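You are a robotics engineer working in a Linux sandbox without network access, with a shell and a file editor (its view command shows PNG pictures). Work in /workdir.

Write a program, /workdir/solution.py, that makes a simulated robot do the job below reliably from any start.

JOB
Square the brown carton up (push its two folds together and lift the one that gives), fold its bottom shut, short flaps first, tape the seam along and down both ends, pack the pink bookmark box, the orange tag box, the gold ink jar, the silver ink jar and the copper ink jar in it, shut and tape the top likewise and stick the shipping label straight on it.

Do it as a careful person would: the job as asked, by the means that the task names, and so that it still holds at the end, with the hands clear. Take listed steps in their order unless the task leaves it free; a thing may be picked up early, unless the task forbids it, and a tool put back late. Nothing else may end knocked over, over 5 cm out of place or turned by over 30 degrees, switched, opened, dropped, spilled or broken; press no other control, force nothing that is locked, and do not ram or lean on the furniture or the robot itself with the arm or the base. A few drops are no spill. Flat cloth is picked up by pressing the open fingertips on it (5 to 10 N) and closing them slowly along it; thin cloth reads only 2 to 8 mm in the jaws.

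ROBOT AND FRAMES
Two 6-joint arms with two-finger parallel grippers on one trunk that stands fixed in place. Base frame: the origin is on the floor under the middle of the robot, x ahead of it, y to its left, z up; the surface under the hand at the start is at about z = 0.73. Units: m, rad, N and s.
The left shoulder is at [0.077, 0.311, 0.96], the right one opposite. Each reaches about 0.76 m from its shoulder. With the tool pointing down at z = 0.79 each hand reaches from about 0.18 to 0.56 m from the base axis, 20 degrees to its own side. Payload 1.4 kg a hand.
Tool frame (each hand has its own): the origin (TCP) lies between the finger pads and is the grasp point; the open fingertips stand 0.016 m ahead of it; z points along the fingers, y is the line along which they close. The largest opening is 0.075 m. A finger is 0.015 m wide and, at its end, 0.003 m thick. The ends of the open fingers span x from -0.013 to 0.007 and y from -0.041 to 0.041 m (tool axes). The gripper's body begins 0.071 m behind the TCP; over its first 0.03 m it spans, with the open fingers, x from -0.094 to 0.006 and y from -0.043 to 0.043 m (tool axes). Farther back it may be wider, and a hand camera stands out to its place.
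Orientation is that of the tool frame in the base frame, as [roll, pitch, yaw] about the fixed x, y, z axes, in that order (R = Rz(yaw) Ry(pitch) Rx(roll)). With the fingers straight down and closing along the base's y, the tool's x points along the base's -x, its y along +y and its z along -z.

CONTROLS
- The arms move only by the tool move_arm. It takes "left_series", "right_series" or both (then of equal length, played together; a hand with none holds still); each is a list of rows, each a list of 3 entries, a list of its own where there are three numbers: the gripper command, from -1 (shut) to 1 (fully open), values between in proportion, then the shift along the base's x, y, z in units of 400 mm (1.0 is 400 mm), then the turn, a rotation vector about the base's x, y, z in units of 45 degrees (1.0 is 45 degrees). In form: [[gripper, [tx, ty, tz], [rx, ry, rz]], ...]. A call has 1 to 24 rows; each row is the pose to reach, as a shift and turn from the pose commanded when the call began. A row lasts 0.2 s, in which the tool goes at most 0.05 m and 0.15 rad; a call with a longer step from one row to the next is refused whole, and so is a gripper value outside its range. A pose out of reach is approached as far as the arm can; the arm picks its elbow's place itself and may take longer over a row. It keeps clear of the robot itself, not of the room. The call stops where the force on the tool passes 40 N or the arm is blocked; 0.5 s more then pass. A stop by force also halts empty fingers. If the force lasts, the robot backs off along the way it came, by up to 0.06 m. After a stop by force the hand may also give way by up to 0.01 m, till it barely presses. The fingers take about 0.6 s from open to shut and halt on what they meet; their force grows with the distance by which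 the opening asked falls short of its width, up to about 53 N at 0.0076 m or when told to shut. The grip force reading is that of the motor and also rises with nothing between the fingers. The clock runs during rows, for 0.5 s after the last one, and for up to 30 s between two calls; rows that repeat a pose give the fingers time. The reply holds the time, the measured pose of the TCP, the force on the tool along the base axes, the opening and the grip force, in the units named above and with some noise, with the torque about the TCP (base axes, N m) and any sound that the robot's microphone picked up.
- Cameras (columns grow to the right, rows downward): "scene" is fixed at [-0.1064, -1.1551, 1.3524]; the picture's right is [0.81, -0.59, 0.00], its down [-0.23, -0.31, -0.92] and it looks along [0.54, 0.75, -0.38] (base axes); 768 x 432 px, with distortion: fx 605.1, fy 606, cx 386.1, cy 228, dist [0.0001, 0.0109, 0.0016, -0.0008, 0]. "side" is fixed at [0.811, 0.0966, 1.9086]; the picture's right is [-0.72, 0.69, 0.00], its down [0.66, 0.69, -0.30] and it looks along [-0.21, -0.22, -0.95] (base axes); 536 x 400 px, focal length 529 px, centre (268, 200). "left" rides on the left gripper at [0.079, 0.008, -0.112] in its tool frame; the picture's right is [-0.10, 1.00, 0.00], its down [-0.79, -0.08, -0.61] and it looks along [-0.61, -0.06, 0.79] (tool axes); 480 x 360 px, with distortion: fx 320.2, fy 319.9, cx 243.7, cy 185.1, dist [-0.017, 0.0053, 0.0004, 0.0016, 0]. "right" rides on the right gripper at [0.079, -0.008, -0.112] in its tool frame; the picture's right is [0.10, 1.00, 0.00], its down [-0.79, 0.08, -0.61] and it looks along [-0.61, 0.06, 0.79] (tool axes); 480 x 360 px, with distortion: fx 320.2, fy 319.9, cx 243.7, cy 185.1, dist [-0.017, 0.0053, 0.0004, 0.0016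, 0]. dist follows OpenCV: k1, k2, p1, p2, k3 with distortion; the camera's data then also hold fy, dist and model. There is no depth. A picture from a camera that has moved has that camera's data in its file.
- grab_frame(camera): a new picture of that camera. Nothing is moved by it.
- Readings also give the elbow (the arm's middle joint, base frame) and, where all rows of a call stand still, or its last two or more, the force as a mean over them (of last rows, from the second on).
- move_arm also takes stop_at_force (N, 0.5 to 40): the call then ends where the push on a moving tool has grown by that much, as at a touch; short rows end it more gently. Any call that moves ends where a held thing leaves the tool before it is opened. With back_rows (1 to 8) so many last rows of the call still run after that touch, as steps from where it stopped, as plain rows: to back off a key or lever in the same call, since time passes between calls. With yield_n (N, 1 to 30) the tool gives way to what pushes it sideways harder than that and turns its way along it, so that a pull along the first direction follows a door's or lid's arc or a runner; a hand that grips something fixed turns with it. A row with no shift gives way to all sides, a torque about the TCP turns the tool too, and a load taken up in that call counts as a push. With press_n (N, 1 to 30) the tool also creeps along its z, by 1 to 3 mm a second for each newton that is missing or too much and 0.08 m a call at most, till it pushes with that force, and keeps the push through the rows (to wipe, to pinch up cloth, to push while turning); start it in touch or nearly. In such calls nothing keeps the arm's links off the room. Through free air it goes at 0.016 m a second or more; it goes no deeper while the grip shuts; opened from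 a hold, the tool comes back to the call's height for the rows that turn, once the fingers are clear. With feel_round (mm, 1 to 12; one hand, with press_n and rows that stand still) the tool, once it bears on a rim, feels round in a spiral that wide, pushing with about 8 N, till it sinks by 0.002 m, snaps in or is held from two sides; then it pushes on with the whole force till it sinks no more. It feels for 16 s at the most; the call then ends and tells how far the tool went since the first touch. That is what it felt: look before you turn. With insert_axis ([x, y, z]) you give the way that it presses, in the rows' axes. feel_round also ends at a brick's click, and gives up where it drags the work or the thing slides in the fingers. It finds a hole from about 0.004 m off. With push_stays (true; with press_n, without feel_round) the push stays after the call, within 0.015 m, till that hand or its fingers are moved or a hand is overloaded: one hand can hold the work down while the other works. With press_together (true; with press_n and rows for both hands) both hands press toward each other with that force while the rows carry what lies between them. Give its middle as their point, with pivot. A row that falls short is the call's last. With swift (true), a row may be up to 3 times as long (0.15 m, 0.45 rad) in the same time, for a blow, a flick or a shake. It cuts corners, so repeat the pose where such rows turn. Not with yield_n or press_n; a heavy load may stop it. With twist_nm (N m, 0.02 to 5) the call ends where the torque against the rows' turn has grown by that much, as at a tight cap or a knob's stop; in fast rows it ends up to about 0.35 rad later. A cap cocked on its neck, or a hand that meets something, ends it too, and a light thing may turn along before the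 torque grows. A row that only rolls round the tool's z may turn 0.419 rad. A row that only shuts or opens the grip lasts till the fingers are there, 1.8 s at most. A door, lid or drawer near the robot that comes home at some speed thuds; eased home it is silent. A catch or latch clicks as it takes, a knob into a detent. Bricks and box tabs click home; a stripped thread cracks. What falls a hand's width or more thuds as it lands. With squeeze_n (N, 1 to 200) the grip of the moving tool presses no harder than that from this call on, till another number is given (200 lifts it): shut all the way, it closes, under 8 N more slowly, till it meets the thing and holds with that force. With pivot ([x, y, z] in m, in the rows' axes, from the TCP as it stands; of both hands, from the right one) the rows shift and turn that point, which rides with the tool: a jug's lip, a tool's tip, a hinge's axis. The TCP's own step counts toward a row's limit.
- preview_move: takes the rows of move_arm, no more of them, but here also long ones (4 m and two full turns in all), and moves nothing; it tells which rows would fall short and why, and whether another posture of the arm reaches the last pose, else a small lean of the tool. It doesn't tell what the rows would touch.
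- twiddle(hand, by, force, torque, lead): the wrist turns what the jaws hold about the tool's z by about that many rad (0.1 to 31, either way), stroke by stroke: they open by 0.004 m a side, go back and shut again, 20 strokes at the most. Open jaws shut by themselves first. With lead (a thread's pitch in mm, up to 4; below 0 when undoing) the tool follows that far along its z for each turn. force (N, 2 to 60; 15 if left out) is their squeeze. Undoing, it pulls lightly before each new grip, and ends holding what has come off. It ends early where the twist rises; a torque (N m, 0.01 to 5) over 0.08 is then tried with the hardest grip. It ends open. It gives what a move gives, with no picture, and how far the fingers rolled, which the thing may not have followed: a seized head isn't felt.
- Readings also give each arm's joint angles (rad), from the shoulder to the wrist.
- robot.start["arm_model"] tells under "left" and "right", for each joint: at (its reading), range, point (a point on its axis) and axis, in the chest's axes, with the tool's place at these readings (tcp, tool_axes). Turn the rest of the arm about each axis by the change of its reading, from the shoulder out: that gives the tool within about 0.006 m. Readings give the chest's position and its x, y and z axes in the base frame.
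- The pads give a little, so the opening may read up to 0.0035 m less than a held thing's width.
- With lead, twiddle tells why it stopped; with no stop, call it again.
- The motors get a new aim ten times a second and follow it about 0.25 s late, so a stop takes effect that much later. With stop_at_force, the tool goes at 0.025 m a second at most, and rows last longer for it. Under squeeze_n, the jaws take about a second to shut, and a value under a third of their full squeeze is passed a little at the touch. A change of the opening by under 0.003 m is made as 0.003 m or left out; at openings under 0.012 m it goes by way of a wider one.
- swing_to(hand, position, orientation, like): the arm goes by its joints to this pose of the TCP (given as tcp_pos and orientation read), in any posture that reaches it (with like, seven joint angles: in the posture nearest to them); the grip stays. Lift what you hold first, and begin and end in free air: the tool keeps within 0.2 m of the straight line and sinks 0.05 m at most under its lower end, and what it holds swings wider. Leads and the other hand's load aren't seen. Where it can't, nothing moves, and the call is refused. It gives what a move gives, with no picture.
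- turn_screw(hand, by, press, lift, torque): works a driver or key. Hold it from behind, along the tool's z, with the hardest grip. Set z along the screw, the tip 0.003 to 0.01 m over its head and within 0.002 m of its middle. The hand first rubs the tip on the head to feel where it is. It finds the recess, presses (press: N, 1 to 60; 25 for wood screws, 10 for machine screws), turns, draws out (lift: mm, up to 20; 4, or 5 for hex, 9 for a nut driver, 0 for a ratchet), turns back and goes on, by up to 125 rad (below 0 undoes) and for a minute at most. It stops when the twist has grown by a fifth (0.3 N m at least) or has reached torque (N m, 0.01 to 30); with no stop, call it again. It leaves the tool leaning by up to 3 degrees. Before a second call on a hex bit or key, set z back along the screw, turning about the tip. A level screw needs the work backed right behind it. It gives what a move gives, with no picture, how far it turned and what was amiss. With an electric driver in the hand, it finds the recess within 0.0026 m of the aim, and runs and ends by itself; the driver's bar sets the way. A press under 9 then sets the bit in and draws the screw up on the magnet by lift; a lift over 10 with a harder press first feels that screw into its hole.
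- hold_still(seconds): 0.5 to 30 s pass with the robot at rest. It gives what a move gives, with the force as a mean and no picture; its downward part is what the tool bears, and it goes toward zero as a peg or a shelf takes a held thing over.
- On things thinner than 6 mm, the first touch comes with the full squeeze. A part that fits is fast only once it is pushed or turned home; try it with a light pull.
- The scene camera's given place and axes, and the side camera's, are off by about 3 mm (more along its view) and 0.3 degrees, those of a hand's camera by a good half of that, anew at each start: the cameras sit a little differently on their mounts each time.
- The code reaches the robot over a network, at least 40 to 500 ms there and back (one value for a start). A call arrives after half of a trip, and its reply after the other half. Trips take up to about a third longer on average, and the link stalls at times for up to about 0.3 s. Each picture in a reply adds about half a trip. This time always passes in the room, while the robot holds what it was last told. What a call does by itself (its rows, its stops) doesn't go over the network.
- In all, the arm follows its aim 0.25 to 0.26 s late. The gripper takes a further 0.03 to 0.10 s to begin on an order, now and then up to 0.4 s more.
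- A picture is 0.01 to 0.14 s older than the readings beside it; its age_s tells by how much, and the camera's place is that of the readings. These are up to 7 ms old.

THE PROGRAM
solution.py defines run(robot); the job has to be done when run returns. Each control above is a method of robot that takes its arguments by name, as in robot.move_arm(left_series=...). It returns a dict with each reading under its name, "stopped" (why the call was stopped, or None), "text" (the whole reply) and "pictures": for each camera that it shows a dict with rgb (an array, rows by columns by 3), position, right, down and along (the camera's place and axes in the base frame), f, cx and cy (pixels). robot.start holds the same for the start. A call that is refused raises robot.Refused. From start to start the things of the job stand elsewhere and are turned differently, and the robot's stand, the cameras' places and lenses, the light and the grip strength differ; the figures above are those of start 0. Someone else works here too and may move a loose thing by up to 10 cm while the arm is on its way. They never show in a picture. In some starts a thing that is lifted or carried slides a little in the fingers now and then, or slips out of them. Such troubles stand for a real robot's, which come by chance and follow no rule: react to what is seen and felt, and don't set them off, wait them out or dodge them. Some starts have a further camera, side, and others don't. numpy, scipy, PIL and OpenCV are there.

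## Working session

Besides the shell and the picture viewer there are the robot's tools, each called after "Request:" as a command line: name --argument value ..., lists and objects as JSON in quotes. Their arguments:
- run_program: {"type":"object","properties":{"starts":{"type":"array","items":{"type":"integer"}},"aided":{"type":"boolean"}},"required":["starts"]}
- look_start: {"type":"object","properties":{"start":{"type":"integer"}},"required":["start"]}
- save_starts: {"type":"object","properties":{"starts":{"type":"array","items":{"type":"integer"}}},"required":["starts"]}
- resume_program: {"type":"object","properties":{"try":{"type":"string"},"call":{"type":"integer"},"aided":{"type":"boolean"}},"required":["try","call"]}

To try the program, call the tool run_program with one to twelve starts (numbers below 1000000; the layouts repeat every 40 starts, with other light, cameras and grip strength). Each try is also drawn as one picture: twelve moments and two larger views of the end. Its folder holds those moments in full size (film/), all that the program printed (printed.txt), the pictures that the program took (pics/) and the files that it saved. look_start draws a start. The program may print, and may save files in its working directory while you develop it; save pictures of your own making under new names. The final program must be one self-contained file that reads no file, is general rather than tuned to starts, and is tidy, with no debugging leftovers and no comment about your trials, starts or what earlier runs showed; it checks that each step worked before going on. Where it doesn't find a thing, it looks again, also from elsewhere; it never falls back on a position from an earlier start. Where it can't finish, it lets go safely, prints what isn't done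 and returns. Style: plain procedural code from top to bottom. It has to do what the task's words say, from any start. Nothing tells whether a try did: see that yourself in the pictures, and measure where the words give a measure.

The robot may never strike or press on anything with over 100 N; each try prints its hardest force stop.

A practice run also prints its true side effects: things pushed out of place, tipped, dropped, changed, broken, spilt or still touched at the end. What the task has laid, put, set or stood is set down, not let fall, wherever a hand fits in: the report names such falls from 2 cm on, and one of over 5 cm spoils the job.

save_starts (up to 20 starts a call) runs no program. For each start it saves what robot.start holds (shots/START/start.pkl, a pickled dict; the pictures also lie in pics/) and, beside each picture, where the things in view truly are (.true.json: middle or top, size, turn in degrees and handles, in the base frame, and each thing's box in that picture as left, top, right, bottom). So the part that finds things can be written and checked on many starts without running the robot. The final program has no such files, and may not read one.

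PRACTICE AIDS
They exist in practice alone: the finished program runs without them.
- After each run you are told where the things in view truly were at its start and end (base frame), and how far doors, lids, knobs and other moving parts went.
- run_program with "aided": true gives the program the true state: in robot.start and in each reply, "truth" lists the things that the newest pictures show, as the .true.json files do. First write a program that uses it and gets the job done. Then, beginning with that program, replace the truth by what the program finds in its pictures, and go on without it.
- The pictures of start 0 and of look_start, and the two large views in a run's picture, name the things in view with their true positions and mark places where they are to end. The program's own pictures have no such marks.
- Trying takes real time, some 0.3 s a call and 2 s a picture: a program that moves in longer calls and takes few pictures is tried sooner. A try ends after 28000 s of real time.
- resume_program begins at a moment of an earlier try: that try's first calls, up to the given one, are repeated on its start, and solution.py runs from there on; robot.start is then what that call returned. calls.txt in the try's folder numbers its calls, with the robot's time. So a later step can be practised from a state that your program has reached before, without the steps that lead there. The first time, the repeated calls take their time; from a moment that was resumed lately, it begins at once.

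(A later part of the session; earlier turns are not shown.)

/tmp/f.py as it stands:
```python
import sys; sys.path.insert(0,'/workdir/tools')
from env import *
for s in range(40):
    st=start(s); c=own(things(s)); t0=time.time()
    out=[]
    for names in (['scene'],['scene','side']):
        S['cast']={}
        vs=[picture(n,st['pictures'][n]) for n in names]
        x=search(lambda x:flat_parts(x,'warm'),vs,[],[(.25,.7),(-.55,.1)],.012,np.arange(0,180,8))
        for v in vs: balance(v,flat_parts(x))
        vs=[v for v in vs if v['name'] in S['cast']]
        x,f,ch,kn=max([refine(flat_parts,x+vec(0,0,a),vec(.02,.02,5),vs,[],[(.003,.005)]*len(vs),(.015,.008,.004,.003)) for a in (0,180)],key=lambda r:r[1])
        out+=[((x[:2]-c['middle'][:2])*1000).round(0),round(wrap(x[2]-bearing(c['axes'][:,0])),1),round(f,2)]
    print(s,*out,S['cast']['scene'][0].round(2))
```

```bash
cd /workdir && for s in 77 57; do cat runs/071_start$s/printed.txt; grep -vE '^  #|^travel|^aim' runs/071_start$s/log.txt | cut -c1-170; done; ls -la --time-style=full-iso runs/071_start77 runs/071_start57 | grep -E 'log.txt|solution|film.png'
```

```text
flat [ 0.4531 -0.2269 89.7098] 0.975 ERR -7 3 -0
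sight right 0.95 [ 0.4531 -0.2269 89.7098]
sight right 0.95 [ 0.4531 -0.2269 89.7098]
sight right 0.95 [ 0.4531 -0.2269 89.7098]
sight right 0.95 [ 0.4531 -0.2269 89.7098]
sight right 0.94 [ 0.4531 -0.2269 89.7098]
sight right 0.96 [ 0.4531 -0.2269 89.7098]
sight right 0.95 [ 0.4531 -0.2269 89.7098]
sight right 0.95 [ 0.4531 -0.2269 89.7098]
   fault [ 0.2 -0.5  1.3  1.1 -0.9  6.1  5.1  0.5 -0.9  0.  -0. ]
sight left 0.96 [ 0.4531 -0.2269 89.7098]
sight left 0.96 [ 0.4531 -0.2269 89.7098]
sight left 0.95 [ 0.4531 -0.2269 89.7098]
sight left 0.94 [ 0.4531 -0.2269 89.7098]
sight left 0.93 [ 0.4531 -0.2269 89.7098]
sight left 0.94 [ 0.4531 -0.2269 89.7098]
sight left 0.95 [ 0.4531 -0.2269 89.7098]
sight left 0.96 [ 0.4531 -0.2269 89.7098]
   fault [ 0.4  1.  -0.6  4.5 -2.2  8.4 12.   5.4 -1.6  0.3 -0.3]
  fit flat [ 0.4535 -0.2274 89.8301] found 0.96 doubt 2.8 [('scene', 201)] ERR -7 3 -0
  fit gun [ 0.5637 -0.535  10.1858] found 0.58 doubt 2.3 [('right', 630)] ERR -4 3 0
  fit gun [  0.5558  -0.5279 207.5611] found 0.37 doubt 10.5 [('right', 642)] ERR -12 10 -162
  fit gun [  0.5545  -0.532  246.1456] found 0.41 doubt 10.4 [('right', 645)] ERR -13 6 -124
  fit label [ 0.6735  0.0476 -0.2385] found 0.78 doubt 2.2 [('left', 612)] ERR -4 8 -0
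  fit label [  0.679    0.0488 -28.929 ] found 0.17 doubt 2.4 [('left', 603)] ERR 2 9 -29
  fit label [  0.6638   0.0421 -57.0707] found 0.13 doubt 2.8 [('left', 835)] ERR -13 2 -57
  fit tray [ 0.4599  0.1126 -0.2499] found 0.80 doubt 1.8 [('left', 897), ('left', 823)] 
  fit tray [  0.4599   0.1127 179.7496] found 0.79 doubt 1.8 [('left', 897), ('left', 823)] 
  fit tray [ 0.3964  0.1127 -0.1406] found 0.55 doubt 1.9 [('left', 726), ('left', 508)] 
  fit pink [ 0.3794  0.1125 89.4648] found 0.92 doubt 1.8 [('left', 727), ('left', 477)] ERR -6 7 -1
  fit pink [ 0.3795  0.1335 89.4825] found 0.60 doubt 8.7 [('left', 721), ('left', 467)] ERR -6 29 -1
  fit pink [ 0.3781  0.0896 89.2801] found 0.54 doubt 8.6 [('left', 723)] ERR -7 -15 -1
  fit orange [ 0.4648  0.1118 89.5913] found 0.91 doubt 1.7 [('left', 889), ('left', 834)] ERR -5 7 -0
  fit orange [ 0.4646  0.1305 89.4922] found 0.46 doubt 5.7 [('left', 814), ('left', 663)] ERR -5 25 -1
  fit orange [ 0.4624  0.0838 89.3357] found 0.36 doubt 7.0 [('left', 886)] ERR -8 -21 -1
  fit gold [0.5446 0.1751 0.    ] found 0.78 doubt 2.4 [('left', 833)] ERR -3 6 0
  fit gold [0.5446 0.1753 0.    ] found 0.78 doubt 2.4 [('left', 833)] ERR -3 6 0
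  fit gold [0.5381 0.1682 0.    ] found 0.04 doubt 4.9 [('left', 845)] ERR -10 -1 0
  fit copper [ 0.5373  0.0471 -0.    ] found 0.67 doubt 2.6 [('left', 712), ('left', 519)] ERR -11 6 0
  fit copper [0.7674 0.4085 0.    ] found 0.20 doubt 5.5 [('side', 201)] ERR 219 367 0
  fit copper [0.538  0.0461 0.    ] found 0.60 doubt 2.7 [('left', 712), ('left', 518)] ERR -10 5 0
  fit silver [ 0.5443  0.1123 -0.    ] found 0.82 doubt 2.3 [('left', 938)] ERR -4 7 0
  fit silver [0.5439 0.1053 0.    ] found 0.11 doubt 3.9 [('left', 708)] ERR -4 0 0
  fit silver [0.646  0.4234 0.    ] found 0.24 doubt 5.8 [('side', 222)] ERR 98 318 0
edge 0.28800000000000014 0.3280000000000002 [0 0 0 0 0 0 0 2 2 2 1 0 0 0 0 0 0 1 1 2 2 1 1 1 1 1 1 1 3 2 4 8 3 1 1 2 3 5 3]
FINAL gun [ 0.5637 -0.535  10.1858] ERR -4 3 0
FINAL label [ 0.6735  0.0476 -0.2385] ERR -4 8 -0
FINAL tray [ 0.4599  0.1126 -0.2499] 
FINAL pink [ 0.3794  0.1125 89.4648] ERR -6 7 -1
FINAL orange [ 0.4648  0.1118 89.5913] ERR -5 7 -0
FINAL gold [0.5446 0.1751 0.    ] ERR -3 6 0
FINAL copper [ 0.5373  0.0471 -0.    ] ERR -11 6 0
FINAL silver [ 0.5443  0.1123 -0.    ] ERR -4 7 0
flat [ 0.3354 -0.3209 80.6702] 0.9742120343839542 ERR -3 -1 -0
sight right 0.96 [ 0.3354 -0.3209 80.6702]
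sight right 0.95 [ 0.3354 -0.3209 80.6702]
sight right 0.92 [ 0.3354 -0.3209 80.6702]
sight right 0.88 [ 0.3354 -0.3209 80.6702]
sight right 0.95 [ 0.3354 -0.3209 80.6702]
sight right 0.94 [ 0.3354 -0.3209 80.6702]
sight right 0.96 [ 0.3354 -0.3209 80.6702]
sight right 0.95 [ 0.3354 -0.3209 80.6702]
   fault [-0.5  0.3 -0.2  2.2  2.6 -0.2  5.4 -4.2 -5.2 -0.1 -0.6]
sight left 0.93 [ 0.3354 -0.3209 80.6702]
sight left 0.96 [ 0.3354 -0.3209 80.6702]
sight left 0.95 [ 0.3354 -0.3209 80.6702]
sight left 0.95 [ 0.3354 -0.3209 80.6702]
sight left 0.95 [ 0.3354 -0.3209 80.6702]
sight left 0.72 [ 0.3354 -0.3209 80.6702]
sight left 0.95 [ 0.3354 -0.3209 80.6702]
sight left 0.96 [ 0.3354 -0.3209 80.6702]
   fault [-0.7  0.4  0.2  0.4  1.6  1.1  2.2 -2.2 -0.2  0.2 -0.3]
  fit flat [ 0.3351 -0.3202 80.5087] found 0.94 doubt 2.8 [('scene', 180)] ERR -3 -1 -0
  fit gun [ 0.4565 -0.614  24.5548] found 0.61 doubt 2.4 [('right', 587)] ERR 0 -3 -0
  fit gun [  0.2466  -0.7586 204.8017] found 0.37 doubt 2.3 [('side', 216), ('right', 174)] ERR -210 -148 180
  fit gun [  0.1917  -0.774  203.2158] found 0.07 doubt 13.6 [('side', 212)] ERR -264 -163 178
  fit label [ 0.5843 -0.0671 -2.274 ] found 0.74 doubt 2.2 [('left', 528)] ERR -2 -3 -0
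  fit label [  0.5867  -0.0702 -27.3323] found 0.10 doubt 2.9 [('left', 520)] ERR 1 -6 -25
  fit label [ 0.5803 -0.0515 32.3061] found 0.13 doubt 2.6 [('left', 557)] ERR -6 12 34
  fit tray [0.3553 0.0072 0.0826] found 0.72 doubt 2.5 [('left', 680)] 
  fit tray [  0.3554   0.0072 180.0622] found 0.73 doubt 2.5 [('left', 680)] 
  fit tray [ 0.3298  0.0351 89.8851] found 0.34 doubt 2.6 [('left', 717), ('left', 723)] 
  fit pink [ 0.2755  0.0069 89.7403] found 0.88 doubt 2.3 [('left', 706)] ERR -2 -0 -0
  fit pink [ 0.2759  0.024  89.6879] found 0.61 doubt 3.1 [('left', 718), ('left', 436)] ERR -2 17 -0
  fit pink [ 0.2754 -0.0152 89.6754] found 0.63 doubt 7.7 [('left', 912)] ERR -3 -22 -0
  fit orange [ 0.3609  0.006  89.7274] found 0.90 doubt 1.7 [('left', 673), ('left', 389)] ERR -2 -0 -0
  fit orange [ 0.3598 -0.0205 89.4091] found 0.36 doubt 4.6 [('left', 865)] ERR -3 -26 -1
  fit orange [ 0.361   0.0323 89.5811] found 0.57 doubt 2.8 [('left', 801), ('left', 459)] ERR -2 26 -0
  fit gold [ 0.4401  0.0683 -0.    ] found 0.82 doubt 2.2 [('left', 964)] ERR -1 -2 0
  fit gold [ 0.4401  0.0662 -0.    ] found 0.26 doubt 1.9 [('left', 964), ('left', 375)] ERR -1 -4 0
  fit gold [ 0.4418  0.0803 -0.    ] found 0.09 doubt 4.6 [('left', 962)] ERR 1 10 0
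  fit copper [ 0.4378 -0.0574 -0.    ] found 0.79 doubt 1.8 [('left', 665), ('left', 598)] ERR -3 1 0
  fit copper [ 0.4378 -0.0575 -0.    ] found 0.78 doubt 1.8 [('left', 665), ('left', 598)] ERR -3 1 0
  fit copper [ 0.4376 -0.0575  0.    ] found 0.80 doubt 1.9 [('left', 665), ('left', 598)] ERR -3 1 0
  fit silver [ 0.4389  0.0052 -0.    ] found 0.72 doubt 1.7 [('left', 738), ('left', 691)] ERR -2 -1 0
  fit silver [ 0.6991 -0.4783  0.    ] found 0.43 doubt 3.8 [('side', 228), ('scene', 120)] ERR 258 -484 0
  fit silver [ 0.7008 -0.4642  0.    ] found 0.40 doubt 3.8 [('side', 230), ('scene', 117)] ERR 260 -470 0
edge 0.1920000000000001 0.22400000000000012 [1 1 1 1 2 3 2 2 4 5 4 2 2 3 5 8 3 2 2 2 5]
FINAL gun [ 0.4565 -0.614  24.5548] ERR 0 -3 -0
FINAL label [ 0.5843 -0.0671 -2.274 ] ERR -2 -3 -0
FINAL tray [0.3553 0.0072 0.0826] 
FINAL pink [ 0.2755  0.0069 89.7403] ERR -2 -0 -0
FINAL orange [ 0.3609  0.006  89.7274] ERR -2 -0 -0
FINAL gold [ 0.4401  0.0683 -0.    ] ERR -1 -2 0
FINAL copper [ 0.4378 -0.0574 -0.    ] ERR -3 1 0
FINAL silver [ 0.4389  0.0052 -0.    ] ERR -2 -1 0
-rw-r--r--  1 agent agent  1390599 1970-01-01 00:00:00.000000000 +0000 film.png
-rw-r--r--  1 agent agent     6337 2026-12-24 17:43:13.057219200 +0000 log.txt
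-rw-r--r--  1 agent agent    96775 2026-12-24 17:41:40.035410791 +0000 solution.py
-rw-r--r--  1 agent agent  1416526 1970-01-01 00:00:00.000000000 +0000 film.png
-rw-r--r--  1 agent agent     6191 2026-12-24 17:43:13.413219215 +0000 log.txt
-rw-r--r--  1 agent agent    96775 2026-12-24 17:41:39.080135968 +0000 solution.py
```

```bash
cd /workdir && grep -nE "stand_up|slew|lay_down|square_up" exp/*.py | grep -v def | cut -c1-170 | tail -12; for f in f1 g3 p1; do echo "--- $f"; cat exp/$f.py | head -32; done; grep -hE "^ +#.*w[0-9.]+/(1[0-9]|[2-5][0-9])" runs/061_start37/log.txt runs/064_start37/log.txt | sed -E 's/.*(w[0-9.]+\/[0-9]+).*/\1/' | uniq | head -40 | tr '\n' ' '
```

```text
exp/a1.py:5:    square_up(vec(.45, -.245, 0), 120)
exp/a1.py:8:    stand_up(0, vec(.46, -.22, 0), 10)
exp/a5.py:4:    lay_down(vec(.45, -.235, 0), -60)
exp/a5.py:8:    stand_up(1, vec(.45, -.2, 0))
exp/a5.py:10:    slew(1, vec(.45, -.2, 0), -42)
--- f1
def raw(qs, rows=2):
    series = {}
    for h, q in qs.items():
        a, b = forward(h, S['aim'][h]), forward(h, q)
        n = max(rows, max(steps(forward(k, S['aim'][k]), forward(k, v), .045, .14) for k, v in qs.items()))
        series[h + '_series'] = [[-1, ((p - a[0]) / .4).tolist(), (rotvec(R @ a[1].T) / (np.pi / 4)).tolist()] for p, R in (between(a, b, (k + 1) / n) for k in range(n))]
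    for h in qs: S['aim'][h] = qs[h].copy()
    S['last'] = S['robot'].move_arm(**series)
    trace(S['last'], qs)

def run(robot):
    begin(robot)
    rng = np.random.default_rng(1)
    for i in range(14):
        base = {}
        for h, s in (('left', 1), ('right', -1)):
            while True:
                R = frame(lean(rng.uniform(-90, 90), rng.uniform(0, 60)), [-1, rng.uniform(-1, 1), 0])
                p = vec(rng.uniform(.28, .55), s * rng.uniform(.2, .45), rng.uniform(.93, 1.02))
                q = inverse(h, p, R)
                if slack(q) > .25: break
            base[h] = q
        raw(base)
        if i % 3 == 0:
            wait(3); trace(S['last'], base)
        for k in range(7):
            raw({h: base[h] + rng.uniform(-1, 1, 6) * vec(.03, .04, .04, .07, .08, .08) for h in HANDS}, rows=int(rng.integers(1, 5)))
--- g3

def run(robot):
    resume(robot, '048_start37', 39)
    S['load']['right'] = np.r_[S['hold'][0] + S['hold'][1] @ vec(-0.01, -0.015, 0), 4.5]
    S['point']['right'] = S['hold'][0] + S['hold'][1] @ ROLLER
    s = heading(-30)
    def at(d, z, lean):
        return beyond(gun_at(vec(.49, -.135, .7395 + ROLLER_RADIUS + z) - d * s, s, lean), S['hold'])
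    for lean, force in ((45, 10), (20, 10), (0, 8), (-15, 8)):
        go('right', at(0, .03, lean))
        settle('right')
        go('right', at(0, 0, lean), step=.005)
        push(right=-force * EZ)
        wait(1)
        true_gun('scene')
        go('right', at(.05, 0, lean), step=.006)
        true_gun('scene')
        go('right', at(.05, .03, lean) + (0 * EZ,), step=.006)
        true_gun('scene')
    true_gun('side')
--- p1

def run(robot):
    begin(robot)
    rng = np.random.default_rng(1)
    out = []
    for hand in HANDS:
        k = 1 if hand == 'left' else -1
        p0, R0 = read_pose(hand)
        n = 0
        while n < (60 if hand == 'left' else 260):
            q = vec(-k * rng.uniform(-.5, 1.5), rng.uniform(-.5, 1.8), rng.uniform(1.2, 3.0), rng.uniform(-1.4, 1.4), rng.uniform(-1, 1), rng.uniform(-1, 1))
            e, w, p, R = links(hand, q)
            if not (.74 < p[2] < 1.05 and p[0] > .2 and w[0] < .26 and R[2, 2] < -.2 and abs(p[1]) < .45): continue
            n += 1
            try:
                r = robot.preview_move(**{hand + '_series': [[1, ((p - p0) / .4).tolist(), (rotvec(R @ R0.T) / (np.pi / 4)).tolist()]]})
                out.append((hand, q, r['text']))
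            except robot.Refused as e:
                out.append((hand, q, 'REF ' + str(e)))
    pickle.dump(out, open('probe.pkl', 'wb'))
w0.0/45 w0.0/36 w0.0/45 w0.0/46 w0.0/35 w0.0/46 w0.0/36 w0.0/45 w0.0/36 w0.0/45 w0.0/36 w0.0/45 w0.0/35 w0.0/45 w0.0/36 w0.0/45 w0.0/36 w0.0/45 w0.0/36 w0.0/45 w0.0/36 w0.0/46 w2.9/19 w2.9/20 w3.2/17 w2.9/20 w2.9/19 w2.7/36 w2.7/37 w7.3/23 w2.7/37 w2.7/36 w2.7/37 w2.7/36 w2.7/37 w31.5/11 w21.8/59 w21.8/58 w21.8/59 w0.0/19 
```

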